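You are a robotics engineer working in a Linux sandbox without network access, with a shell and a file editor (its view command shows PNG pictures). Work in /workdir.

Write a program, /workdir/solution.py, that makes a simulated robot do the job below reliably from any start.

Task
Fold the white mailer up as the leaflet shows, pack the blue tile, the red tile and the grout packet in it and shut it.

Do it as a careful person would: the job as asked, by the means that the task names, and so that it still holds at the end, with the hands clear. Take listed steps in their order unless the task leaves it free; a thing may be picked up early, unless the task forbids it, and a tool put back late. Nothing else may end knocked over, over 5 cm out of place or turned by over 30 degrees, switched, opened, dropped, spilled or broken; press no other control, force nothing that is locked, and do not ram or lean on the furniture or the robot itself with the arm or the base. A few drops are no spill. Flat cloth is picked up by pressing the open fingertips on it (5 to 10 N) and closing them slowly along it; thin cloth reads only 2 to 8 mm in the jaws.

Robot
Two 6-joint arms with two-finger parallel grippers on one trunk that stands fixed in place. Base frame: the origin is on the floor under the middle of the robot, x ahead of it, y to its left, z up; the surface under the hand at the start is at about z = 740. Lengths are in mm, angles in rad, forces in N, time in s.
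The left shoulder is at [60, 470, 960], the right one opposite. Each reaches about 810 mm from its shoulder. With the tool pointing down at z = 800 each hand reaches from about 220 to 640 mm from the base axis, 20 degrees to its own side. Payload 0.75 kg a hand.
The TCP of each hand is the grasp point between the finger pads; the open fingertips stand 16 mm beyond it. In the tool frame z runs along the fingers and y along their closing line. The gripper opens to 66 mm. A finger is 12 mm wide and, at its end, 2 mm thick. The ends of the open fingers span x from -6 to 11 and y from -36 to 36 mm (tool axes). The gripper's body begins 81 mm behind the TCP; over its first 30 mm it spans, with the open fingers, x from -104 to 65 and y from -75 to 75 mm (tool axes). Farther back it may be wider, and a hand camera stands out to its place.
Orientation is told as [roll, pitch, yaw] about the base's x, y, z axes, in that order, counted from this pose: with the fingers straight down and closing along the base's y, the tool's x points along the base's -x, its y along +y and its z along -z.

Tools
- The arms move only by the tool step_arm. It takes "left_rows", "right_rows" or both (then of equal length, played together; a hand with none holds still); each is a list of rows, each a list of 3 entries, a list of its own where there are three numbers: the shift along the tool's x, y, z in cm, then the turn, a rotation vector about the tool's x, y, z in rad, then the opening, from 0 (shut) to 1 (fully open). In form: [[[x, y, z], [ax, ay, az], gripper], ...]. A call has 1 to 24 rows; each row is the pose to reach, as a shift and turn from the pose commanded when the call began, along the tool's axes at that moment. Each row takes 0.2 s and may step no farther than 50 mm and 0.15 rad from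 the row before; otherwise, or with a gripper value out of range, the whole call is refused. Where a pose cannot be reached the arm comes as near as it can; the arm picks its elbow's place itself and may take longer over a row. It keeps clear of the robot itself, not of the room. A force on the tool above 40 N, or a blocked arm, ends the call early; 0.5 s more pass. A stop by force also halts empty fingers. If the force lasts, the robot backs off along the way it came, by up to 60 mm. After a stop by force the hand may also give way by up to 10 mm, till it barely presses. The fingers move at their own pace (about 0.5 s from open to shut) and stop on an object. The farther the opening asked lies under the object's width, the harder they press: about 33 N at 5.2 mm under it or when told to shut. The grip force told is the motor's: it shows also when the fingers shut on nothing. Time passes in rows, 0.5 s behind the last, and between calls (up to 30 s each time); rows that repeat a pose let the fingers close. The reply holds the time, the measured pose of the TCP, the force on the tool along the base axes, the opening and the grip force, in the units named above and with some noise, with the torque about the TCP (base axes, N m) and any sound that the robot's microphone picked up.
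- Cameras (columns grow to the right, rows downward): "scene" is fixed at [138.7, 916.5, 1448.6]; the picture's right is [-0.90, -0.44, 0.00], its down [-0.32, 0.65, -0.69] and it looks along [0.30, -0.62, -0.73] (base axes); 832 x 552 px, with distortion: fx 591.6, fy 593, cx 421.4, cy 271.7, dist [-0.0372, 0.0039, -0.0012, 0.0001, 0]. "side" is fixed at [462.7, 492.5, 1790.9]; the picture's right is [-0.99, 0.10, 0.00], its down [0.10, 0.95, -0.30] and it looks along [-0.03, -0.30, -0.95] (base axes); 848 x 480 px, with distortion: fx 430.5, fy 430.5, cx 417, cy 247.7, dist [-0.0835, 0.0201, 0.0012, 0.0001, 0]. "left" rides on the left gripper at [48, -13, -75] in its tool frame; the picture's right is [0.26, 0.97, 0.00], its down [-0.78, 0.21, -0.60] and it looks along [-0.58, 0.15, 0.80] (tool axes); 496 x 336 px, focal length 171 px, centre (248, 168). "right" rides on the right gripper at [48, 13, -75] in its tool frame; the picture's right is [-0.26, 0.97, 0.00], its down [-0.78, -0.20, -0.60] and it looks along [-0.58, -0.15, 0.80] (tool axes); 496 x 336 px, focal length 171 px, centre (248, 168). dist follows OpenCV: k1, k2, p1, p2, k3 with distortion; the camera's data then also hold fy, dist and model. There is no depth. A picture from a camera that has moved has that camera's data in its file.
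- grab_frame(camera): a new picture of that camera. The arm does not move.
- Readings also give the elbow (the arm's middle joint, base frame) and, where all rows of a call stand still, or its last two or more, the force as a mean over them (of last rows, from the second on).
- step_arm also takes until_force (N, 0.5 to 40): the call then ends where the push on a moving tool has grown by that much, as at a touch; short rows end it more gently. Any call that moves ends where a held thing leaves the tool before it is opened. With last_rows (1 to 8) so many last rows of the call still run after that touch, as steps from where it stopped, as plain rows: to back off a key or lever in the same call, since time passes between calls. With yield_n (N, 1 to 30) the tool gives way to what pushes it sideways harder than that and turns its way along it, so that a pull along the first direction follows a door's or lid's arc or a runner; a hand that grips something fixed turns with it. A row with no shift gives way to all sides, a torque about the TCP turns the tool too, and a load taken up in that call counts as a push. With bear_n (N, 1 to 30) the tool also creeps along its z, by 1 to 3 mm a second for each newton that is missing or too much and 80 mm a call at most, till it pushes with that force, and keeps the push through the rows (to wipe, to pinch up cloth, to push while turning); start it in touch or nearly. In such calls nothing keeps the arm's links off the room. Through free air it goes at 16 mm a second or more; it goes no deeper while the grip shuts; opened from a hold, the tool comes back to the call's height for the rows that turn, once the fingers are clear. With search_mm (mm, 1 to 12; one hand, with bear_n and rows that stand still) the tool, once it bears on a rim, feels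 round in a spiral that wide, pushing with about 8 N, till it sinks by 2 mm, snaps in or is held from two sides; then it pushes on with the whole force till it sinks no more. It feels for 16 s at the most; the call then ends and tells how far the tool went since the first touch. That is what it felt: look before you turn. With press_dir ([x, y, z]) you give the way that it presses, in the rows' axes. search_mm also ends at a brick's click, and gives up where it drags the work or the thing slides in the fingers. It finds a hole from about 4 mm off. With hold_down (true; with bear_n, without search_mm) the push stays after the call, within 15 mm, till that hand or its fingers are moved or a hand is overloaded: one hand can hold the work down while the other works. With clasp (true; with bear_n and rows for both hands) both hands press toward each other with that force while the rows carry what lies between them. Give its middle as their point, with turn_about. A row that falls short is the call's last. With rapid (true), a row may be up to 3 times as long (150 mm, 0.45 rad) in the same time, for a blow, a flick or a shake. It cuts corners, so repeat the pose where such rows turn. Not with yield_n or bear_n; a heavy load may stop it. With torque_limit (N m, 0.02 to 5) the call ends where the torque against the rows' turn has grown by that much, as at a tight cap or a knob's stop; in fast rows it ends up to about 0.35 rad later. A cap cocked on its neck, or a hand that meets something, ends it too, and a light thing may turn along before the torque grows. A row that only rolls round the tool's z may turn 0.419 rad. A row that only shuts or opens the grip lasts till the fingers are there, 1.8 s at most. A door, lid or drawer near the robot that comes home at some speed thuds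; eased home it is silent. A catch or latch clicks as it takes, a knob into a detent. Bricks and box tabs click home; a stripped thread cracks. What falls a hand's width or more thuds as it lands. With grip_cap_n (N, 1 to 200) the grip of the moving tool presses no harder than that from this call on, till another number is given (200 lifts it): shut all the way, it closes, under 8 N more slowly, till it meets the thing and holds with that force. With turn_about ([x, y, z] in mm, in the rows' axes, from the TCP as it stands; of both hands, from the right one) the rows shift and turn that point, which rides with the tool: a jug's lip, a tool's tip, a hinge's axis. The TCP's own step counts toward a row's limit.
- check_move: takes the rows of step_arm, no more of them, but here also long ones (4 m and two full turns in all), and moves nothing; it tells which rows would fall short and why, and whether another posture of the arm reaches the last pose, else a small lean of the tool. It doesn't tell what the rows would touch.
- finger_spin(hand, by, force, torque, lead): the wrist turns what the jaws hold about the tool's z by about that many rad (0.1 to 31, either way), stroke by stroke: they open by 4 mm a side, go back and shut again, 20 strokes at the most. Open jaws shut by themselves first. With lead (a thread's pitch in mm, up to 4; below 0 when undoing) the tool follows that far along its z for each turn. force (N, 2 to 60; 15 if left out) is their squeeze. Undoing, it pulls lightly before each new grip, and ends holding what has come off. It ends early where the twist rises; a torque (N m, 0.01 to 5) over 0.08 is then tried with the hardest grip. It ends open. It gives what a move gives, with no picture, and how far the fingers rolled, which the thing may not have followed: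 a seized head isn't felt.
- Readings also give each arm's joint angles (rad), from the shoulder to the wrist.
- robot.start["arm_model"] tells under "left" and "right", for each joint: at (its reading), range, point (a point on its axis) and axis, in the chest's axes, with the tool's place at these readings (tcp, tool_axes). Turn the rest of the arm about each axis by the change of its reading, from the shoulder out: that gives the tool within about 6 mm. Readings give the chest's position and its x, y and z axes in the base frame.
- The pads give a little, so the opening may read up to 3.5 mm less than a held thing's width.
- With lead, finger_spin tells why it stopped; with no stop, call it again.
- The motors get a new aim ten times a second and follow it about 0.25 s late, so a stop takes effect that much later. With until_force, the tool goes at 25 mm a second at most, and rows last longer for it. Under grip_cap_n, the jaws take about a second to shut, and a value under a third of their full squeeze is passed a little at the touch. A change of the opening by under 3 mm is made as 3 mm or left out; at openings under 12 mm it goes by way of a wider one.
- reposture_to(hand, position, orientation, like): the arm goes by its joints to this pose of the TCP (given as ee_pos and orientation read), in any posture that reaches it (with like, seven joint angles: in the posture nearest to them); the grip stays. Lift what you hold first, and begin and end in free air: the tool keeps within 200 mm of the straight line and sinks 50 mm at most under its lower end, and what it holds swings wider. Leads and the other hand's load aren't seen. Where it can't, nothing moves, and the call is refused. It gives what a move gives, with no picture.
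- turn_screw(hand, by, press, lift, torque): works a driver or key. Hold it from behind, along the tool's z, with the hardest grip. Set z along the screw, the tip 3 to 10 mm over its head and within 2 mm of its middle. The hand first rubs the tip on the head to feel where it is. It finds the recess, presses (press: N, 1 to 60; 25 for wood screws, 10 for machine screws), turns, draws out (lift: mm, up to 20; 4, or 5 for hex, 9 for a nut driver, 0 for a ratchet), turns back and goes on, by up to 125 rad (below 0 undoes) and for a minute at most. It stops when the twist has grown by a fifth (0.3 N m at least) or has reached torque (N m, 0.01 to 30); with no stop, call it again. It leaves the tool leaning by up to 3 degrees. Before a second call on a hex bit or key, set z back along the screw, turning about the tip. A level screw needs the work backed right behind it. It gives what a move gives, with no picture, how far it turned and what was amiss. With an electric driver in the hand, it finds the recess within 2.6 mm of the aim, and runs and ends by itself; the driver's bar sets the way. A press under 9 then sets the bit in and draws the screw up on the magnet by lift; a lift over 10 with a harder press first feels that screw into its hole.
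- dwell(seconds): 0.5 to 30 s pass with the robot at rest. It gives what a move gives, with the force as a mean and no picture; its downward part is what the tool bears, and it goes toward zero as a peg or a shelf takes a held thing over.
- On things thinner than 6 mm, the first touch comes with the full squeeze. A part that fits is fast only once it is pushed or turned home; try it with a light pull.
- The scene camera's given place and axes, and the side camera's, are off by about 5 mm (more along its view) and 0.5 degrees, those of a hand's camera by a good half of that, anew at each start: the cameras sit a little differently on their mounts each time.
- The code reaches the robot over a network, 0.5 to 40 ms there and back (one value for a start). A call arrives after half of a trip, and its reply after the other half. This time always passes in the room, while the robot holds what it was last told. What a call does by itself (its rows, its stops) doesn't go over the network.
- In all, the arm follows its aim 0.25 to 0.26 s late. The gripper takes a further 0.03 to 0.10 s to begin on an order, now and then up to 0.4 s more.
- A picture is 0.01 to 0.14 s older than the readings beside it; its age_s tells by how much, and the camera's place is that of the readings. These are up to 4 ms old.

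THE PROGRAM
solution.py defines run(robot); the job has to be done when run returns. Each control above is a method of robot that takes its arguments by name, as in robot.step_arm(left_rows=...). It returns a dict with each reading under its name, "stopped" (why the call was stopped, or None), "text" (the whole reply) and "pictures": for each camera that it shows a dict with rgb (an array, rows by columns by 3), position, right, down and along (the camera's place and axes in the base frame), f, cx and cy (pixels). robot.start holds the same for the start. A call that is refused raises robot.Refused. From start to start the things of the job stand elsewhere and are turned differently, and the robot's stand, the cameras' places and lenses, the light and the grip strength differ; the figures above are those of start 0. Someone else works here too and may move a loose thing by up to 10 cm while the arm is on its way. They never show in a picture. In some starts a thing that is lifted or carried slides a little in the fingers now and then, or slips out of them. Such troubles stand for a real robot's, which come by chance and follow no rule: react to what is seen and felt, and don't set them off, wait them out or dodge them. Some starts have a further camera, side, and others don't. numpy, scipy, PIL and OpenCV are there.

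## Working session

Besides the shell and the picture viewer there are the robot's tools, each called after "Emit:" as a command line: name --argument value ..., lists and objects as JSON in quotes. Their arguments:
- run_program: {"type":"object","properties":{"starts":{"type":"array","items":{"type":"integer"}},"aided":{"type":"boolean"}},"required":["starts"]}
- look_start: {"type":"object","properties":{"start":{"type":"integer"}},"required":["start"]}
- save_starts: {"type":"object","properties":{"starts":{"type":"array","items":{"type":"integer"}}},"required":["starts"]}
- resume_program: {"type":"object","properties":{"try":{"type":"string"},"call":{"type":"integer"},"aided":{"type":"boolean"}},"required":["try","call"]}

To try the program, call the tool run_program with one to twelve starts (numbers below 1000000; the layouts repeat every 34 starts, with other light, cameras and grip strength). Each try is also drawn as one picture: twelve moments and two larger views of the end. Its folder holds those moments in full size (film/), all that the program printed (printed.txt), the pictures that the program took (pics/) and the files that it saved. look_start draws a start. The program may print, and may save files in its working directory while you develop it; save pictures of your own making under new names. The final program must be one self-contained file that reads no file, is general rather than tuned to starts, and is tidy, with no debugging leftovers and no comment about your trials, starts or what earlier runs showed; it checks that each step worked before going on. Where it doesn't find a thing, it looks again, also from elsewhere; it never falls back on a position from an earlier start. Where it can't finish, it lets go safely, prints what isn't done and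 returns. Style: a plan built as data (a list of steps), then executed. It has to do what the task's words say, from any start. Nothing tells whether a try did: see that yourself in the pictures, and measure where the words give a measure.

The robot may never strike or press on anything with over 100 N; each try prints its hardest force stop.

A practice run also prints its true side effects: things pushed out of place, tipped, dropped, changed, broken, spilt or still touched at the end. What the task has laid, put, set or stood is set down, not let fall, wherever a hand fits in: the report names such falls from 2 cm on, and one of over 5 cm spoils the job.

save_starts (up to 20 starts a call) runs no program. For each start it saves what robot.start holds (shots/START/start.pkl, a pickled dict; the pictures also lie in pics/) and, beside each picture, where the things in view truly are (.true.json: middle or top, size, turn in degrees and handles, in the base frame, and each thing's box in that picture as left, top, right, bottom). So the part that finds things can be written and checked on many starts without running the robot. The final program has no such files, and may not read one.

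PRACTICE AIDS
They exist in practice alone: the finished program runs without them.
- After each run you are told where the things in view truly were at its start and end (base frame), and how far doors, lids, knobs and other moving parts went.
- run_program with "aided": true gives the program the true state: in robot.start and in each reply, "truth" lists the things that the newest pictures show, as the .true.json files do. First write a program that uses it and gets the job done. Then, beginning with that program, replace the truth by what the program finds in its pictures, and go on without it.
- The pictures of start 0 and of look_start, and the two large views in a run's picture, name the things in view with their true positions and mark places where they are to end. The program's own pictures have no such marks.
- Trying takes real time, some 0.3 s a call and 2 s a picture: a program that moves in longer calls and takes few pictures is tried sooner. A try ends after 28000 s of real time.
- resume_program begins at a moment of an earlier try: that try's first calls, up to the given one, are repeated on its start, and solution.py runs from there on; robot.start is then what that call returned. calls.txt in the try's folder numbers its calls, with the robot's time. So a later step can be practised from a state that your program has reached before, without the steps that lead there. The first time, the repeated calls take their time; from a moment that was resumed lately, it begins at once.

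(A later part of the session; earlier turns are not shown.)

```bash
cd /workdir; cat dev/core.py
```

```text
"""Folds a roll-end mailer from its flat blank, packs it and shuts it."""

from itertools import product

import cv2
import numpy as np
from scipy.spatial.transform import Rotation

DEG = np.pi / 180
TABLE = 740.0

# ---------------------------------------------------------------- geometry


def turn(vector):
    return cv2.Rodrigues(np.array(vector, float))[0]


def turn_of(rotation):
    return Rotation.from_matrix(rotation).as_rotvec()


def about_y(angle):
    return turn([0, angle, 0])


def about_z(angle):
    return turn([0, 0, angle])


def pose(rotation=None, position=(0, 0, 0)):
    frame = np.eye(4)
    if rotation is not None:
        frame[:3, :3] = rotation
    frame[:3, 3] = position
    return frame


def inverse(frame):
    return pose(frame[:3, :3].T, -frame[:3, :3].T @ frame[:3, 3])


def place(frame, points):
    return np.asarray(points, float) @ frame[:3, :3].T + frame[:3, 3]


def nudge(twist, centre):
    """The motion that turns about a centre by twist[3:] and shifts it by twist[:3]."""
    rotation = turn(twist[3:])
    return pose(rotation, np.add(twist[:3], centre) - rotation @ centre)


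def unit(vectors):
    vectors = np.asarray(vectors, float)
    return vectors / np.maximum(np.linalg.norm(vectors, axis=-1, keepdims=True), 1e-9)


def dot(a, b):
    return (a * b).sum(-1)


def blend(a, b, share, point):
    """A pose between two others, with one point of the tool on a straight line."""
    rotation = a[:3, :3] @ turn(share * turn_of(a[:3, :3].T @ b[:3, :3]))
    return pose(rotation, (1 - share) * place(a, point) + share * place(b, point) - rotation @ point)


# -------------------------------------------------------------------- arms

DOWN = np.diag([-1.0, 1.0, -1.0])
TIP = np.array([3.0, 0.0, 16.0])
OPEN = 66.0
OTHER = {"left": "right", "right": "left"}
UPPER_ARM, ELBOW_SET, FOREARM, HAND = 305.85, 0.19595, 300.0, 199.74
LOWER = np.array([-3.054, -1.815, 0.035, -3.054, -1.832, -3.054])
UPPER = np.array([3.054, 1.221, 3.106, 3.054, 2.199, 3.054])
STIFFNESS = np.array([80.0, 265.0, 227.0, 78.0, 37.0, 10.4])
# Spread of an arm's errors: its foot, its joints' zeros, their give, the tool's seat.
ARM_SPREAD = np.r_[[4] * 3, [0.5 * DEG] * 3, np.array([0.7, 0.7, 1, 2.5, 2.5, 2.5]) * DEG,
                   [0.2] * 6, [0.7] * 3, [0.7 * DEG] * 3]
# Cuts through a finger: z, least x, greatest x and the outer face's y.
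FINGER = [(16, -1.8, 7.8, 2.3), (-10, -11.6, 13, 13.6), (-34, -20.6, 17.5, 23), (-44, -24.3, 24, 26),
          (-50, -25, 26, 27.2), (-56, -23.5, 24, 27.2), (-59, -19.6, 18.6, 27.2), (-81, -19.6, 18.6, 27.2)]
FINGER_EDGES = [((-2.92, 0.32, 12.95), (-24.67, 6.47, -45)), ((8.21, 3.44, 13.92), (13.04, 13.79, -10)),
                ((0.1, 0, 16), (5.9, 0, 16)), ((-19.48, 8, -61), (-19.48, 8, -72))]


# Boxes that hold the rest of the hand: centre and half size.
BODY = np.array([((-8, 0, -96), (32, 80, 17)), ((-8, 0, -160), (36, 42, 55)), ((-75, 0, -115), (40, 26, 30)),
                 ((42, 0, -84), (26, 28, 16))], float)
CUBE = np.array([(x, y, z) for x in (-1, 1) for y in (-1, 1) for z in (-1, 1)])
STAND_FRONT, STAND_TOP = 175.0, 840.0


def hand_boxes(opening):
    """Centres and half sizes of boxes that hold the hand and its finger on the +y side."""
    levels = np.array([16, 10, 2, -8, -20, -34, -50, -81])
    z, least, most, outer = np.array(FINGER[4::-1]).T
    low = np.c_[np.interp(levels[1:], z, least), np.full(7, opening / 2), levels[1:]]
    high = np.c_[np.interp(levels[1:], z, most), opening / 2 + np.interp(levels[1:], z, outer), levels[:-1]]
    return np.r_[(low + high) / 2, BODY[:, 0]], np.r_[(high - low) / 2, BODY[:, 1]]


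def finger_cuts(opening, side):
    return [np.array([(x, side * (opening / 2 + y), z) for x in (least, most)
                      for y in (0.106 * (16 - max(z, -60)), outer)]) for z, least, most, outer in FINGER]


class Arm:
    """Kinematics of one arm, and a model of how its soft joints fall short."""

    def __init__(self, name, start):
        self.name = name
        self.shoulder = np.round(start["chest position"]) + start["arm_model"][name]["point"][1]
        self.q = np.array([0, 0, 1.5, 0, 1.5, 0])
        self.read(start)
        self.mount = inverse(self.forward(self.q)) @ camera_pose(start["pictures"][name])
        self.aim = self.q.copy()
        self.command = self.forward(self.q)
        self.heading = np.zeros(6)
        self.trim = np.zeros(6)
        self.opening = self.width

    def read(self, reply):
        rotation = Rotation.from_euler("xyz", reply[self.name + "_orientation"]).as_matrix() @ DOWN
        self.q = self.solve(pose(rotation, reply[self.name + "_ee_pos"]), getattr(self, "aim", self.q))
        self.width = reply[self.name + "_gripper_width"]

    def links(self, q):
        """The tool's pose, and a point on and the direction of each joint's axis."""
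        waist = about_z(q[0])
        elbow = self.shoulder + waist @ about_y(q[1] + ELBOW_SET)[:, 2] * UPPER_ARM
        forearm = waist @ about_y(q[1] + q[2])
        wrist = elbow + forearm[:, 2] * FOREARM
        rolled = forearm @ about_z(q[3])
        tool = rolled @ about_y(q[4]) @ about_z(q[5])
        return (pose(tool, wrist + tool[:, 2] * HAND),
                np.array([self.shoulder, self.shoulder, elbow, wrist, wrist, wrist]),
                np.array([waist[:, 2], waist[:, 1], waist[:, 1], forearm[:, 2], rolled[:, 1], tool[:, 2]]))

    def forward(self, q):
        return self.links(q)[0]

    def solve(self, tool, near):
        """Joint angles for a pose, with the wrist turned the way nearest to the given angles."""
        x, y, z = place(tool, [0, 0, -HAND]) - self.shoulder
        reach = np.clip(np.sqrt(x * x + y * y + z * z), 20, UPPER_ARM + FOREARM - 1e-3)
        lift = np.arccos((UPPER_ARM ** 2 + reach ** 2 - FOREARM ** 2) / (2 * UPPER_ARM * reach))
        bend = np.arccos((reach ** 2 - UPPER_ARM ** 2 - FOREARM ** 2) / (2 * UPPER_ARM * FOREARM))
        arm = [np.arctan2(y, x), np.arctan2(np.hypot(x, y), z) - lift - ELBOW_SET, bend + ELBOW_SET]
        w = (about_z(arm[0]) @ about_y(arm[1] + arm[2])).T @ tool[:3, :3]
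        options = [np.array(arm + [np.arctan2(s * w[1, 2], s * w[0, 2]), s * np.arccos(np.clip(w[2, 2], -1, 1)),
                                   np.arctan2(s * w[2, 1], -s * w[2, 0])]) for s in (1, -1)]
        return min(options, key=lambda q: np.abs(q - near).sum())

    def jacobian(self, q, point=TIP):
        tool, points, axes = self.links(q)
        return np.vstack([np.cross(axes, place(tool, point) - points).T, axes.T])

    def droop(self, q):
        """How far the arm's weight would turn each joint against its stiffness."""
        tool, points, axes = self.links(q)
        torque = np.zeros(6)
        for mass, centre, joints in ((0.79, 0.25 * points[1] + 0.75 * points[2], 2),
                                     (0.73, 0.38 * points[2] + 0.62 * points[3], 3),
                                     (0.71, place(tool, [-10, 0, -90]), 6)):
            lever = centre - points
            torque[:joints] += 9.81e-3 * mass * (axes[:, 1] * lever[:, 0] - axes[:, 0] * lever[:, 1])[:joints]
        return torque / STIFFNESS

    def shortfall(self, q, heading):
        """Command minus reading, for joints that last moved the given ways."""
        droop = self.droop(q)
        friction = np.array([0.0008, 0.001 + 0.48 * abs(droop[1]), 0.0065, 0.0025, 0.0025, 0.002])
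        return heading * friction - droop * [0, 0.75, 0.5, 0.68, 0.2, 0.6]

    def true_pose(self, q, errors):
        tool = self.forward(q + errors[6:12] + errors[12:18] * self.droop(q))
        return nudge(errors[:6], self.shoulder) @ tool @ nudge(errors[18:], TIP)

    def error_jacobian(self, q):
        """How each of the arm's errors shifts and turns the fingertips."""
        tool = self.forward(q)
        joints = self.jacobian(q)
        foot = np.eye(6)
        foot[:3, 3:] = np.cross(np.eye(3), place(tool, TIP) - self.shoulder).T
        return np.hstack([foot, joints, joints * self.droop(q), np.kron(np.eye(2), tool[:3, :3])])

    def joints_for(self, tool, errors, near):
        q = self.solve(inverse(nudge(errors[:6], self.shoulder)) @ tool @ inverse(nudge(errors[18:], TIP)), near)
        return q - errors[6:12] - errors[12:18] * self.droop(q)


# ---------------------------------------------------------------- pictures


def camera_pose(picture):
    u, _, v = np.linalg.svd(np.c_[picture["right"], picture["down"], picture["along"]])
    return pose(u @ v, picture["position"])


def project(picture, camera, points):
    local = (np.asarray(points, float) - camera[:3, 3]) @ camera[:3, :3]
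    depth = np.maximum(local[..., 2], 1e-3)
    x, y = local[..., 0] / depth, local[..., 1] / depth
    if "dist" in picture:
        k1, k2, p1, p2, k3 = picture["dist"]
        r = np.minimum(x * x + y * y, 2.5)
        x, y = x * k + 2 * p1 * x * y + p2 * (r + 2 * x * x), y * k + p1 * (r + 2 * y * y) + 2 * p2 * x * y
    pixels = np.stack([picture["cx"] + picture["f"] * x, picture["cy"] + picture.get("fy", picture["f"]) * y], -1)
    return np.clip(pixels - 0.5, -2e4, 2e4)


def in_frame(picture, pixels, margin=3):
    size = np.array(picture["rgb"].shape[1::-1])
    return ((pixels > margin) & (pixels < size - 1 - margin)).all(-1)


def lookup(image, pixels):
    pixels = pixels.astype(np.float32)
    return cv2.remap(image, pixels[..., 0], pixels[..., 1], cv2.INTER_LINEAR, borderMode=cv2.BORDER_REPLICATE)


def hull_mask(picture, camera, solids, grow):
    """The pixels that a set of convex solids cover."""
    mask = np.zeros(picture["rgb"].shape[:2], np.uint8)
    for corners in solids:
        if ((corners - camera[:3, 3]) @ camera[:3, 2]).min() > 1:
            cv2.fillConvexPoly(mask, cv2.convexHull(project(picture, camera, corners).round().astype(np.int32)), 1)
    return cv2.dilate(mask, cv2.getStructuringElement(cv2.MORPH_ELLIPSE, (2 * grow + 1,) * 2)) > 0


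FALLING, STEP, GROOVE = range(3)


def edge_strength(grey, pixels, normals, kinds, reach):
    """Offsets along each normal, and how much the picture there looks like that kind of edge."""
    offsets = np.arange(-reach - 2, reach + 2.01, 0.5)
    along = normals[:, None, ::-1] * [-1.5, 1.5]
    across = pixels[:, None] + offsets[:, None] * normals[:, None]
    profile = sum(lookup(grey, across + k * along) for k in (-1, 0, 1)) / 600
    fall = profile[:, 2:-6] - profile[:, 6:-2]
    groove = np.minimum(profile[:, :-8], profile[:, 8:]) - profile[:, 4:-4]
    return offsets[4:-4], np.choose(kinds[:, None], [fall, np.abs(fall), groove])


def edge_candidates(grey, pixels, normals, kinds, reach):
    """For each point the offsets of the three likeliest edges, and their weights."""
    offsets, strength = edge_strength(grey, pixels, normals, kinds, reach)
    before, here, after = strength[:, :-2], strength[:, 1:-1], strength[:, 2:]
    peak = (here >= before) & (here > after)
    fine = 0.25 * (before - after) / np.minimum(before - 2 * here + after, -1e-6)
    least = np.where(kinds == FALLING, 0.05, 0.02)[:, None]
    weight = peak * np.clip((here - least) / (2.5 * least), 0, 1) * np.where(kinds == FALLING, 1, 0.6)[:, None]
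    best = np.argsort(-weight - 1e-3 * here, 1)[:, :3]
    return np.take_along_axis(offsets[1:-1] + fine * peak, best, 1), np.take_along_axis(weight, best, 1)


def robust_step(jacobian, offsets, weights, information, pull, reach):
    """One round of fitting to edge candidates under a Gaussian prior."""
    step = np.zeros(len(pull))
    rows = np.arange(len(offsets))
    for scale in np.geomspace(0.8 * reach, max(reach / 5, 0.8), 6):
        miss = offsets - (jacobian @ step)[:, None]
        fit = weights / (1 + (miss / scale) ** 2) ** 2
        best = fit.argmax(1)
        weight = fit[rows, best] / (1.5 * scale) ** 2
        normal = jacobian.T @ (jacobian * weight[:, None]) + information
        step = np.linalg.solve(normal, jacobian.T @ (weight * offsets[rows, best]) + pull)
    return step, normal, (np.abs(miss[rows, best]) < 1.3) & (weights[rows, best] > 0)


def seat_camera(mount, pictures, opening):
    """Where a hand's camera truly sits, from the fingers' edges in its pictures."""
    picture = pictures[0]
    grey = np.mean([p["rgb"].mean(2) for p in pictures], 0).astype(np.float32)
    ends = np.array([(np.add(edge, [0, opening / 2, 0]) * [1, side, 1]) for edge in FINGER_EDGES for side in (1, -1)])
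    points = np.concatenate([np.linspace(a, b, 12) for a, b in ends])
    tangents = np.repeat(unit(ends[:, 1] - ends[:, 0]), 12, 0)
    information = np.diag(1 / np.r_[[4.0] * 3, [0.5 * DEG] * 3] ** 2)

    def edges(camera):
        pixels = project(picture, camera, points)
        return pixels, unit(project(picture, camera, points + tangents) - pixels)[:, ::-1] * [1, -1]

    def refine(twist):
        for reach in (12, 8, 6, 4, 3, 2):
            camera = nudge(twist, mount[:3, 3]) @ mount
            pixels, normals = edges(camera)
            offsets, weights = edge_candidates(grey, pixels, normals, np.full(len(points), STEP), reach)
            slope = np.stack([dot(project(picture, camera, points + 0.1 * e) - pixels, normals) * 10
                              for e in np.eye(3)], 1)
            step, _, good = robust_step(-np.c_[slope, np.cross(points - camera[:3, 3], slope)], offsets,
                                        weights * in_frame(picture, pixels)[:, None], information,
                                        -information @ twist, reach)
            twist = twist + step
        strength = edge_strength(grey, pixels, normals, np.full(len(points), STEP), 0.5)[1].max(1)
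        return (good * np.minimum(strength, 0.2)).sum(), twist

    guesses = [np.array([x, y, z, 0, 0, 0.0]) for x in (-3, 0, 3) for y in (-3, 0, 3) for z in (-3, 0, 3)]
    return nudge(max(map(refine, guesses), key=lambda fit: fit[0])[1], mount[:3, 3]) @ mount


# ------------------------------------------------------------------ mailer
# The mailer's frame: u along the floor to the right, v towards the lid, w up from the table.

CARD = 1.6
HALF_LENGTH, HALF_WIDTH, HEIGHT = 95.75, 61.0, 68.0
EAR_HINGE, WING_HINGE, LID_LENGTH = 93.4, 87.5, 119.2
SIDES = {"right": 1, "left": -1}
ENDS = {"front": -1, "back": 1}


def cut_blank():
    """Each panel's parent, a point on its crease, the crease's direction and its outline."""
    def mirrored(outline, u, v=1):
        return [(u * a, v * b) for a, b in outline]

    def whole(half):
        return half + mirrored(half, -1)[::-1]

    panels = {
        "floor": (None, None, None, whole([(95.75, -61), (95.75, 61)])),
        "front": ("floor", (0, -61), (-1, 0), whole([(93.4, -61), (93.4, -129), (10.5, -129), (8.5, -122.8),
                                                     (3.5, -119)])),
        "back": ("floor", (0, 61), (1, 0), whole([(93.4, 61), (93.4, 129)])),
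        "lid": ("back", (0, 129), (1, 0), whole([(87.5, 129), (87.5, 248.2)])),
        "tuck": ("lid", (0, 248.2), (1, 0), whole([(83.7, 248.2), (83.7, 289), (80.8, 300), (72.5, 308.8),
< truncated lines 330-538 >
...(6 * len(views))]
        cov = np.diag(np.r_[np.zeros(82), np.tile([0.4] * 3 + [0.15 * DEG] * 3, len(views)) * wobble] ** 2)
        cov[:82, :82] = self.cov
        information = np.linalg.inv(cov[np.ix_(free, free)])
        x = prior.copy()
        if guess is not None:
            x[:len(guess)] = guess
        for reach in reaches:
            panels = self.panels(x)
            pivots = np.array([place(panels[name], [*PANELS[name][1], 0]) for name in CREASES])
            axes = np.array([panels[name][:3, :2] @ PANELS[name][2] for name in CREASES])
            found = []
            for k, view in enumerate(views):
                own = slice(82 + 6 * k, 88 + 6 * k)
                camera, centre = self.camera(view, x, x[own])
                index, points, pixels, normals, kinds, density = visible_marks(view, camera, panels)
                if not len(index):
                    continue
                offsets, weights = edge_candidates(view.grey, pixels, normals, kinds, reach)
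                slope = np.stack([dot(project(view.picture, camera, points + 0.1 * e) - pixels, normals) * 10
                                  for e in np.eye(3)], 1)
                jacobian = np.zeros((len(index), len(x)))
                jacobian[:, :6] = np.c_[slope, np.cross(points - x[:3], slope)]
                jacobian[:, 6:22] = (np.cross(points, slope) @ axes.T - slope @ np.cross(axes, pivots).T) \
                    * CARRIED_BY[MARK_PANEL[index]]
                jacobian[:, own] = -np.c_[slope, np.cross(points - centre, slope)]
                jacobian[:, self.PARTS[view.name]] = jacobian[:, own] @ (
                    np.eye(6) if view.q is None else self.arms[view.name].error_jacobian(view.q))
                found.append((jacobian[:, free], offsets, weights * density[:, None], MARK_PANEL[index]))
            if not found:
                self.seen = self.matched = np.zeros(len(NAMES))
                return 0.0
            jacobian, offsets, weights, owners = map(np.concatenate, zip(*found))
            step, normal, good = robust_step(jacobian, offsets, weights, information,
                                             information @ (prior - x)[free], reach)
            x[free] += step
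        count = 82 if learn else 22
        self.mean, self.wobble = x[:82], x[82:].reshape(-1, 6)
        self.cov[:count, :] = self.cov[:, :count] = 0
        self.cov[:count, :count] = np.linalg.inv(normal)[:count, :count]
        self.seen = np.bincount(owners, minlength=len(NAMES))
        self.matched = np.bincount(owners[good], minlength=len(NAMES))
        return good.mean()


# ------------------------------------------------------------------- robot


class Failure(Exception):
    """A step could not be done."""


class Rig:
    """The robot, moved by where its fingertips truly are."""

    def __init__(self, robot):
        self.robot = robot
        self.arms = {name: Arm(name, robot.start) for name in ("left", "right")}
        self.fixed = [name for name in ("scene", "side") if name in robot.start["pictures"]]
        self.belief = Belief(self.arms)

    def read(self, reply):
        for arm in self.arms.values():
            arm.read(reply)

    def tool(self, hand):
        return self.arms[hand].true_pose(self.arms[hand].q, self.belief.errors(hand))

    def aimed(self, hand):
        return self.arms[hand].true_pose(self.arms[hand].aim, self.belief.errors(hand))

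    def anchor(self, hand, lift=10):
        """Commands an absolute pose, so that the commanded pose is known exactly."""
        arm = self.arms[hand]
        arm.command = pose(None, [0, 0, lift]) @ arm.forward(arm.q)
        arm.aim = arm.solve(arm.command, arm.q)
        self.read(self.robot.reposture_to(
            hand=hand, position=arm.command[:3, 3].tolist(),
            orientation=Rotation.from_matrix(arm.command[:3, :3] @ DOWN).as_euler("xyz").tolist()))

    def solids(self, hand):
        """Convex solids that hold the hand and its arm."""
        arm, tool = self.arms[hand], self.tool(hand)
        parts = []
        for side in (1, -1):
            cuts = finger_cuts(arm.width, side)
            parts += [place(tool, np.r_[a, b]) for a, b in zip(cuts, cuts[1:])]
        body = [place(tool, CUBE * half + centre) for centre, half in BODY]
        joints = arm.links(arm.q)[1]
        return parts, body + [np.r_[CUBE * 38 + a, CUBE * 38 + b] for a, b in zip(joints[1:3], joints[2:4])]

    def cloud(self, hand):
        """Points spread over a hand and its arm."""
        fingers, body = self.solids(hand)
        shares = np.linspace(0, 1, 5)[:, None, None, None]
        return np.unique(np.concatenate(fingers + [(shares * c + (1 - shares) * c[:, None]).reshape(-1, 3)
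                                                   for c in body]).round(), axis=0)

    def gap(self, hand, q, opening, points):
        """The least distance of an arm from some points, from the table and from the robot's stand."""
        if (q < LOWER).any() or (q > UPPER).any():
            return -np.inf
        arm = self.arms[hand]
        tool = arm.true_pose(q, self.belief.errors(hand))
        centres, halves = hand_boxes(opening)
        corners = centres[:, None] + CUBE * halves[:, None]
        corners = place(tool, np.concatenate([corners, corners * [1, -1, 1]], 1))
        elbow, wrist = arm.links(q)[1][2:4]
        hull = np.r_[corners.reshape(-1, 3), np.linspace(elbow, wrist, 9) - [30, 0, 30]]
        gaps = [corners[-len(BODY):, :, 2].min() + 8 - TABLE, corners[..., 2].min() + 20 - TABLE,
                np.maximum(hull[:, 0] - STAND_FRONT, hull[:, 2] - STAND_TOP).min()]
        share = np.clip((points - elbow) @ (wrist - elbow) / FOREARM ** 2, 0, 1)[:, None]
        gaps.append(np.linalg.norm(points - elbow - share * (wrist - elbow), axis=1).min(initial=np.inf) - 40)
        local = place(inverse(tool), points)
        local[:, 1] = np.abs(local[:, 1])
        local = local[(np.abs(local - [-25, 0, -100]) < [150, 140, 175]).all(1)]
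        outside = np.abs(local[:, None] - centres) - halves
        gaps.append((np.linalg.norm(np.maximum(outside, 0), axis=2) + np.minimum(outside.max(2), 0)).min(initial=60))
        return min(gaps)

    def view(self, name):
        picture = self.robot.grab_frame(camera=name)["pictures"][name]
        view = View(name, picture, self.arms[name].q.copy() if name in self.arms else None, None)
        solids = []
        for hand in self.arms:
            fingers, body = self.solids(hand)
            solids += fingers if hand == name else fingers + body
        view.hidden = hull_mask(picture, self.belief.camera(view)[0], solids, 5)
        return view

    def line(self, hand, targets, speed=30.0, point=TIP):
        """Rows of joint angles and opening that lead straight through (pose, opening) targets."""
        arm, errors = self.arms[hand], self.belief.errors(hand)
        rows, start, q, opening = [], self.aimed(hand), arm.aim, arm.opening
        for target, wanted in targets:
            opening = opening if wanted is None else wanted
            count = max(np.linalg.norm(place(target, point) - place(start, point)) / speed,
                        np.linalg.norm(turn_of(start[:3, :3].T @ target[:3, :3])) / min(0.13, speed / 60), 0.5)
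            for share in np.linspace(0, 1, int(np.ceil(count)) + 1)[1:]:
                q = arm.joints_for(blend(start, target, share, point), errors, q)
                rows.append((q, opening))
            start = target
        return rows

    def play(self, plans, push=None, **options):
        """Runs rows of joint angles, commanding past them by what the joints will fall short."""
        length = max(map(len, plans.values()))
        self.heard = ""
        commands = {hand: [] for hand in plans}
        last = {hand: self.arms[hand].solve(self.arms[hand].command, self.arms[hand].aim) for hand in plans}
        for k in range(length):
            goals, pieces = {}, 1
            for hand, rows in plans.items():
                arm = self.arms[hand]
                q, arm.opening = rows[min(k, len(rows) - 1)]
                if (q < LOWER).any() or (q > UPPER).any():
                    raise Failure(f"the {hand} arm cannot reach that far")
                arm.heading = np.clip(arm.heading + (q - arm.aim) / 0.001, -1, 1)
                arm.trim *= np.exp(-np.abs(q - arm.aim) / 0.1)
                arm.aim = q
                goals[hand] = q + arm.shortfall(q, arm.heading) + arm.trim
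                if push and hand in push:
                    goals[hand] = goals[hand] + 1e-3 * np.asarray(push[hand]) @ arm.jacobian(q)[:3] / STIFFNESS
                step = inverse(arm.forward(last[hand])) @ arm.forward(goals[hand])
                pieces = max(pieces, np.linalg.norm(step[:3, 3]) / 45, np.linalg.norm(turn_of(step[:3, :3])) / 0.14,
                             np.abs(goals[hand] - last[hand]).max() / 0.2)
            for hand, goal in goals.items():
                arm = self.arms[hand]
                commands[hand] += [(arm.forward(q), arm.opening)
                                   for q in np.linspace(last[hand], goal, int(np.ceil(pieces)) + 1)[1:]]
            last = goals
        for first in range(0, len(next(iter(commands.values()))), 24):
            rows = {}
            for hand in plans:
                arm, chunk = self.arms[hand], commands[hand][first:first + 24]
                steps = [(inverse(arm.command) @ command, opening) for command, opening in chunk]
                rows[hand + "_rows"] = [[(step[:3, 3] / 10).tolist(), turn_of(step[:3, :3]).tolist(),
                                         float(np.clip(opening / OPEN, 0, 1))] for step, opening in steps]
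                arm.command = chunk[-1][0]
            reply = self.robot.step_arm(**rows, **options)
            self.read(reply)
            self.heard += reply["text"]
            if reply["stopped"] or "out of reach" in reply["text"]:
                for hand in plans:
                    arm = self.arms[hand]
                    arm.aim, arm.command = arm.q.copy(), arm.forward(arm.q)
                raise Failure("a move was stopped: " + (reply["stopped"] or "out of reach"))

    def move(self, hand, targets, opening=None, speed=30.0, point=TIP, rest=0, push=None, **options):
        if isinstance(targets, np.ndarray):
            targets = [targets]
        rows = self.line(hand, [t if isinstance(t, tuple) else (t, opening) for t in targets], speed, point)
        self.play({hand: rows + rows[-1:] * rest}, None if push is None else {hand: push}, **options)

    def postures(self, hand, path):
        """Rows of joint angles along some poses, for each way of turning the wrist that gets through."""
        arm, errors = self.arms[hand], self.belief.errors(hand)
        poses, stops = path[:1], [0]
        for a, b in zip(path, path[1:]):
            count = int(np.linalg.norm(turn_of(a[:3, :3].T @ b[:3, :3])) / 0.2) + 1
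            poses = poses + [blend(a, b, share, TIP) for share in np.linspace(0, 1, count + 1)[1:]]
            stops.append(len(poses) - 1)
        first = arm.solve(poses[0], arm.aim)
        for q in (first, first * [1, 1, 1, 1, -1, 1] - np.pi * np.sign(first) * [0, 0, 0, 1, 0, 1]):
            rows = np.array([q := arm.joints_for(target, errors, q) for target in poses])
            if ((rows > LOWER + 0.04) & (rows < UPPER - 0.04)).all() and (rows[:, 2] > ELBOW_SET + 0.15).all() \
                    and (np.abs(np.diff(rows, axis=0)) < 1.5).all() and (np.abs(rows[:, 4]) > 0.22).all():
                yield rows[stops]

    def routes(self, hand, target, goal):
        """Ways to a pose as rows of joint angles, from the most direct to the highest."""
        arm, errors = self.arms[hand], self.belief.errors(hand)

        def rise(frame, q, height, back):
            rows = [q]
            for lift in np.arange(20, height - place(frame, TIP)[2] + 20, 20):
                raised = pose(None, [*(-back * min(lift, 100) * frame[:2, 2]), lift]) @ frame
                wrist = place(raised, [0, 0, -HAND]) - arm.shoulder
                spare = np.sqrt(max(UPPER_ARM + FOREARM - 15, 0) ** 2 - wrist[2] ** 2) - np.hypot(*wrist[:2])
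                raised[:2, 3] += unit(wrist[:2]) * min(spare, 0)
                rows.append(arm.joints_for(raised, errors, rows[-1]))
            return rows

        for height, back in product(TABLE + np.array([0, 80, 130, 180, 230, 290, 350]), (0, 1.5)):
            up, down = rise(self.aimed(hand), arm.aim, height, back), rise(target, goal, height, back)[::-1]
            count = int(np.abs((down[0] - up[-1]) * [1.6, 1.6, 1.3, 1, 1, 1]).max() / 0.1) + 1
            yield up[1:] + list(np.linspace(up[-1], down[0], count + 1)[1:]) + down[1:]

    def travel(self, hand, target, opening=None, points=np.zeros((0, 3)), rest=0, then=()):
        """Takes a hand to a pose, clear of some points and of the other arm, and ready for further poses."""
        arm = self.arms[hand]
        opening = arm.opening if opening is None else opening
        points = np.r_[points, self.cloud(OTHER[hand])]
        posture = next(self.postures(hand, [target, *then]), None)
        if posture is None:
            raise Failure(f"the {hand} arm cannot reach that far")
        ends = [(q, self.gap(hand, q, opening, points)) for q in (arm.aim, posture[0])]
        if ends[1][1] < 0:
            raise Failure(f"the {hand} hand has no room there")
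        for rows in self.routes(hand, target, posture[0]):
            if all(self.gap(hand, q, opening, points) >= min([18] + [gap - 2 + 20 * np.abs(q - end).max()
                                                                     for end, gap in ends]) for q in rows):
                return self.play({hand: [(q, opening) for q in rows + rows[-1:] * rest]})
        raise Failure(f"the {hand} hand finds no clear way")

    def grip(self, hand, opening, **options):
        self.play({hand: [(self.arms[hand].aim, opening)]}, **options)

    def miss(self, hand, point=TIP):
        return place(self.aimed(hand), point) - place(self.tool(hand), point)

    def settle(self, hand, tolerance=0.8, tries=3):
        """Trims the command, in free air, until the fingertips are where they were aimed."""
        arm = self.arms[hand]
        for _ in range(tries):
            if np.linalg.norm(self.miss(hand)) < tolerance:
                return
            error = arm.aim - arm.q
            arm.heading = np.where(np.abs(error) > 0.0015, np.sign(error), arm.heading)
            arm.trim += 0.8 * error
            self.grip(hand, arm.opening)


def hand_pose(base, position, pointing, closing, point=TIP):
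    """The tool's pose from where a point of it lies, where it points and its y axis, all in a frame."""
    z = unit(pointing)
    y = unit(closing - z * np.dot(closing, z))
    rotation = np.c_[np.cross(y, z), y, z]
    return base @ pose(rotation, position - rotation @ point)
```

```bash
cd /workdir; cat dev/plan.py; cat dev/common.py; cat dev/harness.py; cat last
```

```text
from core import *
from itertools import product

U, V, W = np.eye(3)
EAR_LENGTH, INNER_HINGE, INNER_EDGE = 57.2, 168.7, 235.0


SHUT_FINGERS = np.concatenate([np.linspace(*finger_cuts(0, side)[0:3:2], 20).reshape(-1, 3) for side in (1, -1)])


def drawn_back(tool, distance):
    return tool @ pose(None, [0, 0, -distance])


def compass(bearing):
    return np.array([np.cos(bearing * DEG), np.sin(bearing * DEG), 0])


def slant(angle, towards):
    """The direction that leans from straight down towards another by so many degrees."""
    return np.sin(angle * DEG) * np.asarray(towards) - np.cos(angle * DEG) * W


def steps(first, last, size):
    return np.linspace(first, last, int(np.ceil(abs(last - first) / size)) + 1)


def between(keys, size):
    """Key rows of numbers with further rows between them, no number changing by more than size."""
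    keys = np.array(keys, float)
    return np.concatenate([keys[:1]] + [np.linspace(a, b, int(np.abs(b - a).max() / size) + 2)[1:]
                                        for a, b in zip(keys, keys[1:])])


def curled(side, outer, top):
    """The angles of one side's three creases, from its outer wall's and the two upper ones' together."""
    return {side + " outer": outer, side + " rim": top / 2, side + " inner": top / 2}


def pad(opening, side=1):
    """The inner edge of one fingertip."""
    return TIP + [0, side * opening / 2, 0]


class Job:
    def __init__(self, rig):
        self.rig, self.belief = rig, rig.belief

    def at(self, position, pointing, closing, point=TIP):
        return hand_pose(self.belief.base(), position, pointing, np.asarray(closing, float), point)

    def local(self, name, **angles):
        """A panel's frame in the mailer's, with some creases at other angles."""
        return unfold(np.eye(4), {**self.belief.angles(), **angles})[name]

    def against(self, name, angles, spot, pointing, closing, clear=0.0):
        """The pose in which the shut fingers, their tips at a spot of a panel, touch its outer face."""
        frame = self.belief.base() @ self.local(name, **angles)
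        tool = self.at(place(self.local(name, **angles), [*spot, 0]), pointing, closing)
        skin = place(inverse(frame) @ tool, SHUT_FINGERS)
        depth = skin[panel_at(skin[:, :2]) == NAMES.index(name), 2].max()
        return pose(None, -frame[:3, 2] * (depth + CARD / 2 + clear)) @ tool

    def obstacles(self, angles=None, without=()):
        return card_cloud(unfold(self.belief.base(), {**self.belief.angles(), **(angles or {})}), without)

    def roomiest(self, hand, options, path, opening, without=(), enough=20.0):
        """The option whose path (poses, each with the creases' angles then) keeps farthest from all else."""
        other, clouds, best = self.rig.cloud(OTHER[hand]), None, (0.0, None)
        for option in options:
            poses, angles = zip(*path(option))
            clouds = clouds or [np.r_[self.obstacles(a, without), other] for a in angles]
            rows = next(self.rig.postures(hand, list(poses)), None)
            if rows is not None:
                room = min(self.rig.gap(hand, q, opening, cloud) for q, cloud in zip(rows, clouds))
                self.weighed(hand, option, rows, opening, clouds)
                best = max(best, (room, option), key=lambda pair: pair[0])
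                if room >= enough:
                    break
        self.chosen(best)
        if best[1] is None:
            raise Failure(f"the {hand} hand has no room to work")
        return best[1]

    def weighed(self, *a):
        pass

    def approach(self, hand, options, path, opening, without=()):
        """Picks the roomiest option, takes the hand to the start of its path and looks from there."""
        option = self.roomiest(hand, options, path, opening, without)
        poses = [tool for tool, _ in path(option)]
        self.go(hand, poses[0], opening, 2, poses[1:])
        self.look(hand)
        return option

    def chosen(self, best):
        pass

    def go(self, hand, target, opening=None, rest=0, then=()):
        self.rig.travel(hand, target, opening, self.obstacles(), rest, then)

    def back_off(self, hand, distance, lift=0, opening=None):
        self.rig.move(hand, pose(None, [0, 0, lift]) @ self.rig.aimed(hand) @ pose(None, [0, 0, -distance]), opening, 15)

    def look(self, *cameras):
        pass

    def hold_blank(self):
        """Pins the blank's right end to the table with the right hand."""
        def tool(height):
            return self.at([205, 0, height], slant(52, -U), -V, [7.8, 0, 16])

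        self.go("right", tool(40), OPEN, 2, [tool(0)])
        self.rig.move("right", tool(1), speed=8)
        self.rig.move("right", tool(1), push=[0, 0, -8])
        self.rig.move("right", tool(1), push=[0, 0, -18])

    def fold_ear(self, side, end):
        """Hooks an ear's top edge with the shut fingers and swings it in, well past square."""
        rig, s, e, ear = self.rig, SIDES[side], ENDS[end], f"{side} {end} ear"

        def tool(way, angle, clear=0):
            tilt, first_bearing, last_bearing, spin = way
            bearing = np.interp(angle, [0, 120], [first_bearing, last_bearing])
            towards = compass(bearing) * [-s, e, 0]
            return self.against(ear, {ear: angle}, (s * 139, e * 100), slant(tilt, towards),
                                about_z(spin * DEG) @ towards, clear)

        first = self.belief.angles()[ear]
        ways = product((12, 22, 32, 42), (60, 30, 0), (30, 60, 90), (-90, 90, 0, 180))
        way = self.roomiest("left", ways, lambda way: [(drawn_back(tool(way, first, 8), 32), {})] + [
            (tool(way, a), {ear: a}) for a in steps(first, 150, 40)], 0, [ear, end])
        self.go("left", drawn_back(tool(way, first, 8), 32), 0, 2, [tool(way, a) for a in steps(first, 150, 40)])
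        self.look("left")
        rig.move("left", [tool(way, first, 8)] + [tool(way, a) for a in steps(first, 150, 10)], speed=10)
        self.note("150", cam="left")
        rig.move("left", [tool(way, a) for a in steps(150, 65, 8)] + [drawn_back(tool(way, 65, 3), 40)], speed=10, rest=1)
        self.belief.expect(ear, 76)
        self.look("left")

    def lift_flap(self, name, s, hinge, edge, v, most):
        """Presses one fingertip on a flat flap's crease, nips its edge with the other and tips it up."""
        rig, press = self.rig, [0, 0, -4]
        pivot = pad(55.2, -1) - [0, edge - hinge - EAR_LENGTH, 0]

        def tool(spin, height, roll):
            return self.at([s * hinge, v, height], slant(roll, s * U), spin * s * U, pivot * [1, spin, 1])

        flat = [name for name, frame in self.belief.panels().items() if frame[2, 2] > 0.9]
        spin = self.roomiest("left", (1, -1), lambda spin: [(tool(spin, *key), {}) for key in ((45, 0), (0, 0), (0, most))],
                             OPEN, flat)
        self.go("left", tool(spin, 45, 0), OPEN, 2, [tool(spin, 0, most)])
        self.look("left")
        rig.move("left", [tool(spin, 10, -1.3), tool(spin, 0, -1.3)], speed=6)
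        rig.move("left", tool(spin, 0, -1.3), push=press)
        rig.move("left", tool(spin, 0, -1.3), 53, push=press)
        last = tool(spin, 0, 0.55 * most - 2)
        rig.move("left", tool(spin, 0, most), speed=5, push=press, point=pivot * [1, spin, 1])
        self.note("tipped")
        rig.move("left", last, speed=5, push=press, point=pivot * [1, spin, 1])
        self.note("eased")
        rig.move("left", last, OPEN, push=press)
        self.note("opened")
        rig.move("left", [drawn_back(last, 4), drawn_back(last, 45)], speed=10, rest=1)

    def raise_wall(self, end):
        rig, e, ear = self.rig, ENDS[end], f"left {end} ear"
        self.lift_flap(ear, -1, EAR_HINGE, EAR_HINGE + EAR_LENGTH, e * 88, 40)
        self.belief.expect(ear, 18)
        self.look("left")

        def tool(wall, flap=None, out=0):
            dip = np.interp(wall, [30, 130], [38, 27])
            if flap is None:
                flap = np.arctan(np.cos(wall * DEG) * np.tan(dip * DEG)) / DEG
            frame = self.local(ear, **{end: wall, ear: flap})
            return self.at(place(frame, [-133, e * 102, 0]), slant(90 - dip, U), -e * frame[:3, 2], TIP + [0, 0, out])

        flap = self.belief.angles()[ear]
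        self.go("left", tool(0, flap + 3, 40), 20, 2, map(tool, steps(0, 150, 25)))
        self.look("left")
        rig.move("left", tool(0, flap + 3), speed=8)
        rig.move("left", [(tool(0, flap + 6), 8), (tool(0, 30), 0), (tool(0, 34), 0)], speed=4, rest=2)
        self.note("gripped")
        rig.move("left", [tool(a) for a in steps(0, 90, 6)])
        self.note("90")
        rig.move("left", [tool(a) for a in steps(90, 150, 6)])
        self.note("150")
        rig.move("left", [tool(a) for a in steps(150, 82, 6)])
        self.note("82")
        rig.grip("left", 20)
        self.back_off("left", 40)
        self.belief.expect(end, 78)
        self.belief.expect(ear, 0)
        self.look("left")

    def side_angles(self, side):
        angles = self.belief.angles()
        return angles[side + " outer"], angles[side + " rim"] + angles[side + " inner"]

    def expect_side(self, side, outer, top):
        for name, angle in (("outer", outer), ("rim", top / 2), ("inner", top / 2)):
            self.belief.expect(f"{side} {name}", angle)

    def lift_side(self, side):
        self.lift_flap(side + " inner", SIDES[side], INNER_HINGE, INNER_EDGE, 0, 44)
        self.expect_side(side, 0, 14)
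        self.look("left")

    def raise_side(self, side):
        rig, s = self.rig, SIDES[side]

        chain = list(curled(side, 0, 0))

        def tool(way, outer, top, out=0):
            spin, v = way
            point = place(self.local(side + " inner", **curled(side, outer, top)), [s * 217, v, 0])
            return self.at(point, slant(90 - max(outer + top, 38), -s * U), spin * U, TIP + [0, 0, out])

        curl = between([(5, 30), (30, 45), (60, 40), (90, 30)], 6)
        way = self.approach("left", product((1, -1), (0, -20, -35)), lambda way: [(tool(way, 0, 20, 40), {})] + [
            (tool(way, *key), curled(side, *key)) for key in curl[::-3][::-1]], 20, chain)
        outer, top = self.side_angles(side)
        rig.move("left", tool(way, outer, top + 3), speed=8)
        rig.move("left", [(tool(way, outer, top + 6), 8), (tool(way, 3, 27), 0), (tool(way, 5, 30), 0)], speed=4, rest=2)
        self.note("gripped")
        rig.move("left", [tool(way, *key) for key in curl])
        self.note("up", cam="scene")
        rig.move("left", [tool(way, *key) for key in between([(90, 30), (48, 10)], 6)])
        rig.grip("left", 24)
        self.back_off("left", 40)
        self.expect_side(side, 45, 12)
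        self.look("left")

    def roll_side(self, side):
        rig, s = self.rig, SIDES[side]

        def grasp(way, outer, top, radius, tilt, slack, clear=0):
            spin, v, lean = way
            tip = place(self.local(side + " inner", **curled(side, outer, top)), [s * (INNER_HINGE + radius), v, -CARD / 2 - clear])
            opening = np.clip((HALF_LENGTH + CARD / 2 + slack - s * tip[0]) / np.cos(tilt * DEG), 0, OPEN) \
                if outer > 89 else 38
            return self.at(tip, turn(lean * DEG * U) @ slant(tilt, -s * U), spin * U, pad(opening, -s * spin)), opening

        outer, top = self.side_angles(side)
        keys = [(outer, top, 30, 45, 0, 14), (outer, top, 22, 50, 0, 5), (90, 50, 22, 48, 6, 2), (90, 90, 22, 30, 2, 1),
                (90, 135, 35, 12, 0, 0), (90, 168, 52, 3, 0, 0)]
        way = self.approach("left", product((1, -1), (0, -15), (0, 10, 20)), lambda way: [
            (grasp(way, *key)[0], curled(side, *key[:2])) for key in keys], 38, [name for name in NAMES if side in name and "wing" not in name] + ["floor"])
        for a, b in zip(keys[1:], keys[2:]):
            rig.move("left", [grasp(way, *key) for key in between([a, b], 6)], speed=10)
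            self.note(str(b[:2]), cam="left")
        rig.move("left", grasp(way, 90, 180, 52, 0, 0)[0], 0, rest=2)
        self.note("squeezed", cam="left")
        rig.grip("left", 30)
        self.back_off("left", 80)
        self.expect_side(side, 90, 180)
        self.look("left", "scene")

    def note(self, tag):
        pass
from harness import *
import harness
def lean(tilt,az): return np.array([np.sin(tilt*DEG)*np.cos(az*DEG),np.sin(tilt*DEG)*np.sin(az*DEG),-np.cos(tilt*DEG)])
def tool_at(p,tilt,az,spin):
    R=turn(np.array([np.sin(az*DEG),-np.cos(az*DEG),0])*tilt*DEG)@about_z(spin*DEG)@DOWN; return pose(R,p-R@TIP)
def calibrate(H):
    rig=Rig(H); b=rig.belief
    for h in rig.arms: rig.anchor(h)
    m=H.th['white mailer']; b.reset(0,m['centre'][0],.5); b.reset(1,m['centre'][1],.5); b.reset(5,m['yaw']*DEG,.3*DEG); B=b.base()
    for hand,other,park,spots in (('left','right',[300,-250,1000],[((0,0,150),0,0,0),((0,120,90),20,180,80),((80,0,70),35,-90,-60),((-120,30,60),35,90,60),((0,-20,60),35,180,-130),((-150,0,50),45,-90,-90),((0,60,60),10,0,20)]),
                           ('right','left',[350,620,1000],[((200,0,150),30,60,60),((170,0,80),45,70,120),((170,0,80),45,40,0),((200,0,50),40,90,70)])):
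        rig.travel(other,pose(DOWN,park)); views=[]
        for p,t,a,s in spots:
            rig.travel(hand,tool_at(place(B,p),t,a,s),rest=2); views.append(rig.view(hand))
        arm=rig.arms[hand]; m0=arm.mount; arm.mount=seat_camera(m0,[v.picture for v in views],arm.width); say('mount',arm.mount[:3,3]-m0[:3,3],turn_of(arm.mount[:3,:3]@m0[:3,:3].T)/DEG)
        say([int(100*b.fit([v],(24,16,12,8,6,4,3,2.5),True)) for v in views],b.errors(hand)[:3],b.errors(hand)[3:12]/DEG)
    rig.travel('right',pose(DOWN,[300,-250,1000]))
    say([round(b.fit([rig.view(c)],(16,12,8,6,4,3,2.5),True),2) for c in rig.fixed]); rig.move('left',pose(DOWN,[380,420,900]),speed=40); est(rig); mark(rig,'cal')
    return rig

def sync(H,rig,look='left'):
    b=rig.belief; m=H.th['white mailer']; b.reset(0,m['centre'][0],1.5); b.reset(1,m['centre'][1],1.5); b.reset(5,m['yaw']*DEG,.7*DEG)
    for k,v in H.angles(False).items(): b.expect(k,v,.3)
    if look: b.fit([rig.view(look)],(5,3,2.5))
def on_panel(b,name,uv,pointing,sign=1,point=TIP,w=0,**ang):
    a=b.angles(); a.update({k.replace('_',' '):v for k,v in ang.items()})
    return hand_pose(unfold(b.base(),a)[name],[*uv,w],pointing,np.array([0,0,sign*1.]),point)
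def along(b,name,uv,d,sign=1,point=TIP,w=0,**ang):
    """tool on a panel, pointing as near to d (box frame) as the panel's plane allows"""
    a=b.angles(); a.update({k.replace('_',' '):v for k,v in ang.items()})
    F=unfold(b.base(),a)[name]; p=(b.base()[:3,:3]@np.array(d,float))@F[:3,:3]; p[2]=0
    return hand_pose(F,[*uv,w],p,np.array([0,0,sign*1.]),point)
import plan
from plan import *
class Aided(Job):
    def look(self,*cams):
        H=harness.H; rig=self.rig; b=self.belief
        if H.rb.__class__.__name__=='Mock': return
        vs=[snap(rig,c,'look') for c in cams]
        m=H.th['white mailer']; b.reset(0,m['centre'][0],1.); b.reset(1,m['centre'][1],1.); b.reset(5,m['yaw']*DEG,.5*DEG)
        for k,v in H.angles().items(): b.expect(k,v,.3)
        b.fit(vs,(4,3,2.5)); say('look (%d/%d)'%(b.matched.sum(),b.seen.sum()),truth())
    def note(self,tag,hand='left',cam=None):
        if cam: snap(self.rig,cam,tag)
        st(self.rig,tag,hand)
    def chosen(self,best): say('chose %.0f'%best[0],best[1])
    def weighed(self,hand,option,rows,opening,clouds):
        import os
        if os.environ.get('W'):
            g=np.array([self.rig.gap(hand,q,opening,c) for q,c in zip(rows,clouds)]); k=g.argmin(); P=clouds[k]
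            if g.min()>float(os.environ['W']):
                p=P[np.argmin([self.rig.gap(hand,rows[k],opening,p[None]) for p in P])]; T=self.rig.arms[hand].true_pose(rows[k],self.belief.errors(hand))
                print(option,g.round(),place(inverse(self.belief.base()),p).round(),place(inverse(T),p).round())
import pickle,glob,copy,traceback,time
from core import *
import core
np.set_printoptions(precision=1,suppress=True,linewidth=200)
LONG={'front wall':'front','back wall':'back','lid':'lid','tuck flap':'tuck'}
for s in SIDES: LONG.update({f'{s} outer wall':f'{s} outer',f'{s} wall top':f'{s} rim',f'{s} inner wall':f'{s} inner',f'{s} lid wing':f'{s} wing',f'{s} front ear':f'{s} front ear',f'{s} back ear':f'{s} back ear'})
def short(n): return ''.join(w[0] for w in n.split()) if ' ' in n else n[:1].upper()
def fmt(a,lo=.5): return ' '.join(f'{short(k)}={a[k]:.0f}' for k in CREASES if k in a and abs(a[k])>lo)
class Proxy:
    """counts calls and remembers the truth of practice runs"""
    def __init__(s,robot):
        s.rb=robot; s.start=robot.start; s.Refused=robot.Refused; s.n=0; s.th={}; s.f=open('log.txt','w'); s.log=[]; s.marks={}; s.r=robot.start; s.note(s.r); s.t0=time.time()
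    def note(s,r): s.fresh={t['name']:t for t in r.get('truth',[])}; s.th.update(s.fresh)
    def p(s,*a): print(*a,file=s.f,flush=True)
    def __getattr__(s,name):
        if name.startswith('_'): raise AttributeError(name)
        def call(**k):
            r=getattr(s.rb,name)(**k); s.n+=1; s.note(r)
            if name!='grab_frame' and 'left_ee_pos' in r: s.r=r
            for l in r['text'].split('\n'):
                if not l.startswith(('left_','right_','chest','time_s','taken','left joints','right joints','stops so')): s.p('  >',s.n,l)
            return r
        return call
    def angles(s,fresh=True): return {LONG[n[13:]]:t['now'] for n,t in (s.fresh if fresh else s.th).items() if n[13:] in LONG}
H=None
def say(*a): H.p(H.n,*a)
def truth():
    m=H.th.get('white mailer')
    return '' if m is None else '| T %d %d %d %d t%d '%(*m['centre'],m['yaw'],m['tilt'])+fmt(H.angles())
def st(rig,tag='',hand='left',point=TIP):
    B=rig.belief.base()
    say(tag,'at',place(inverse(B),place(rig.tool(hand),point)),'miss',rig.miss(hand,point)@B[:3,:3],'g',rig.arms[hand].width,truth())
def est(rig,tag=''):
    b=rig.belief; say(tag,'E %.0f %.0f %.1f'%(*b.mean[:2],b.mean[5]/DEG),fmt(b.angles()),'(%d/%d)'%(b.matched.sum(),b.seen.sum()),truth())
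def keep(rig,v,tag=''):
    H.log.append(dict(n=H.n,tag=tag,cam=v.name,pic=v.picture,q=v.q,hidden=np.packbits(v.hidden),C=rig.belief.camera(v)[0],mean=rig.belief.mean.copy(),th=dict(H.th),fresh=list(H.fresh),tools={h:(rig.tool(h),rig.arms[h].width) for h in rig.arms})); return v
def snap(rig,cam,tag=''): return keep(rig,rig.view(cam),tag)
def mark(rig,name):
    r=rig.robot; rig.robot=None; H.marks[name]=(H.n,H.r['time_s'],pickle.dumps(rig),dict(H.th)); rig.robot=r; say('MARK',name,'t=%.0f real %.0f'%(H.r['time_s'],time.time()-H.t0))
def resumed(robot):
    """the saved state that belongs to the moment this run resumes from"""
    if robot.start['time_s']<.5: return None,None
    best=None
    for f in sorted(glob.glob('/workdir/runs/*/marks.pkl')):
        for name,(n,t,blob,th) in pickle.load(open(f,'rb')).items():
            if abs(t-robot.start['time_s'])<3:
                try: rig=pickle.loads(blob)
                except Exception: continue
                d=sum(np.linalg.norm(a.forward(a.q)[:3,3]-robot.start[h+'_ee_pos']) for h,a in rig.arms.items())+abs(t-robot.start['time_s'])*3
                if best is None or d<=best[0]: best=(d,name,n,rig,th,f)
    d,name,H.n,rig,th,f=best; H.th={**th,**H.th}; rig.robot=H; say('resumed',f[14:-10],name,round(d,1)); rig.read(robot.start); return rig,name
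def session(robot,main):
    global H
    H=Proxy(robot)
    try: main(H,*resumed(robot))
    except Exception as e: H.p('  File "',' < '.join(f'{f.name}:{f.lineno}' for f in traceback.extract_tb(e.__traceback__)[:0:-1]),repr(e))
    finally:
        pickle.dump(H.log,open('log.pkl','wb')); pickle.dump(H.marks,open('marks.pkl','wb'))
def overlay(e,mean=None,sc=1.,C=None):
    p=e['pic']; im=cv2.resize(p['rgb'][:,:,::-1],None,fx=sc,fy=sc,interpolation=cv2.INTER_CUBIC); b=Belief(None)
    i,X,px,n,kind,w=visible_marks(viewof(e),e['C'] if C is None else C,b.panels(e['mean'] if mean is None else mean))
    for q,k in zip(px,kind): cv2.circle(im,tuple(int(a) for a in ((q+.5)*sc-.5)*16),16,[(0,0,255),(0,200,0),(0,255,255)][k],-1,cv2.LINE_AA,4)
    return im
def viewof(e):
    s=e['pic']['rgb'].shape[:2]; return View(e['cam'],e['pic'],e['q'],np.unpackbits(e['hidden'])[:s[0]*s[1]].reshape(s)>0)
def tile(ims,cols,name='a'):
    ims=ims+[ims[0]*0]*(-len(ims)%cols); cv2.imwrite(f'/workdir/view/{name}.png',np.vstack([np.hstack(ims[i:i+cols]) for i in range(0,len(ims),cols)]))
def load(run,what='log'): return pickle.load(open(glob.glob(f'/workdir/runs/{run:03d}_*')[0]+f'/{what}.pkl','rb'))
#!/bin/bash
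d=$(ls -d /workdir/runs/* | tail -1); date +%H:%M; cat $d/log.txt | cut -c1-220 | tail -${N:-60}; python3 /workdir/dev/sheet.py - "$@"
```

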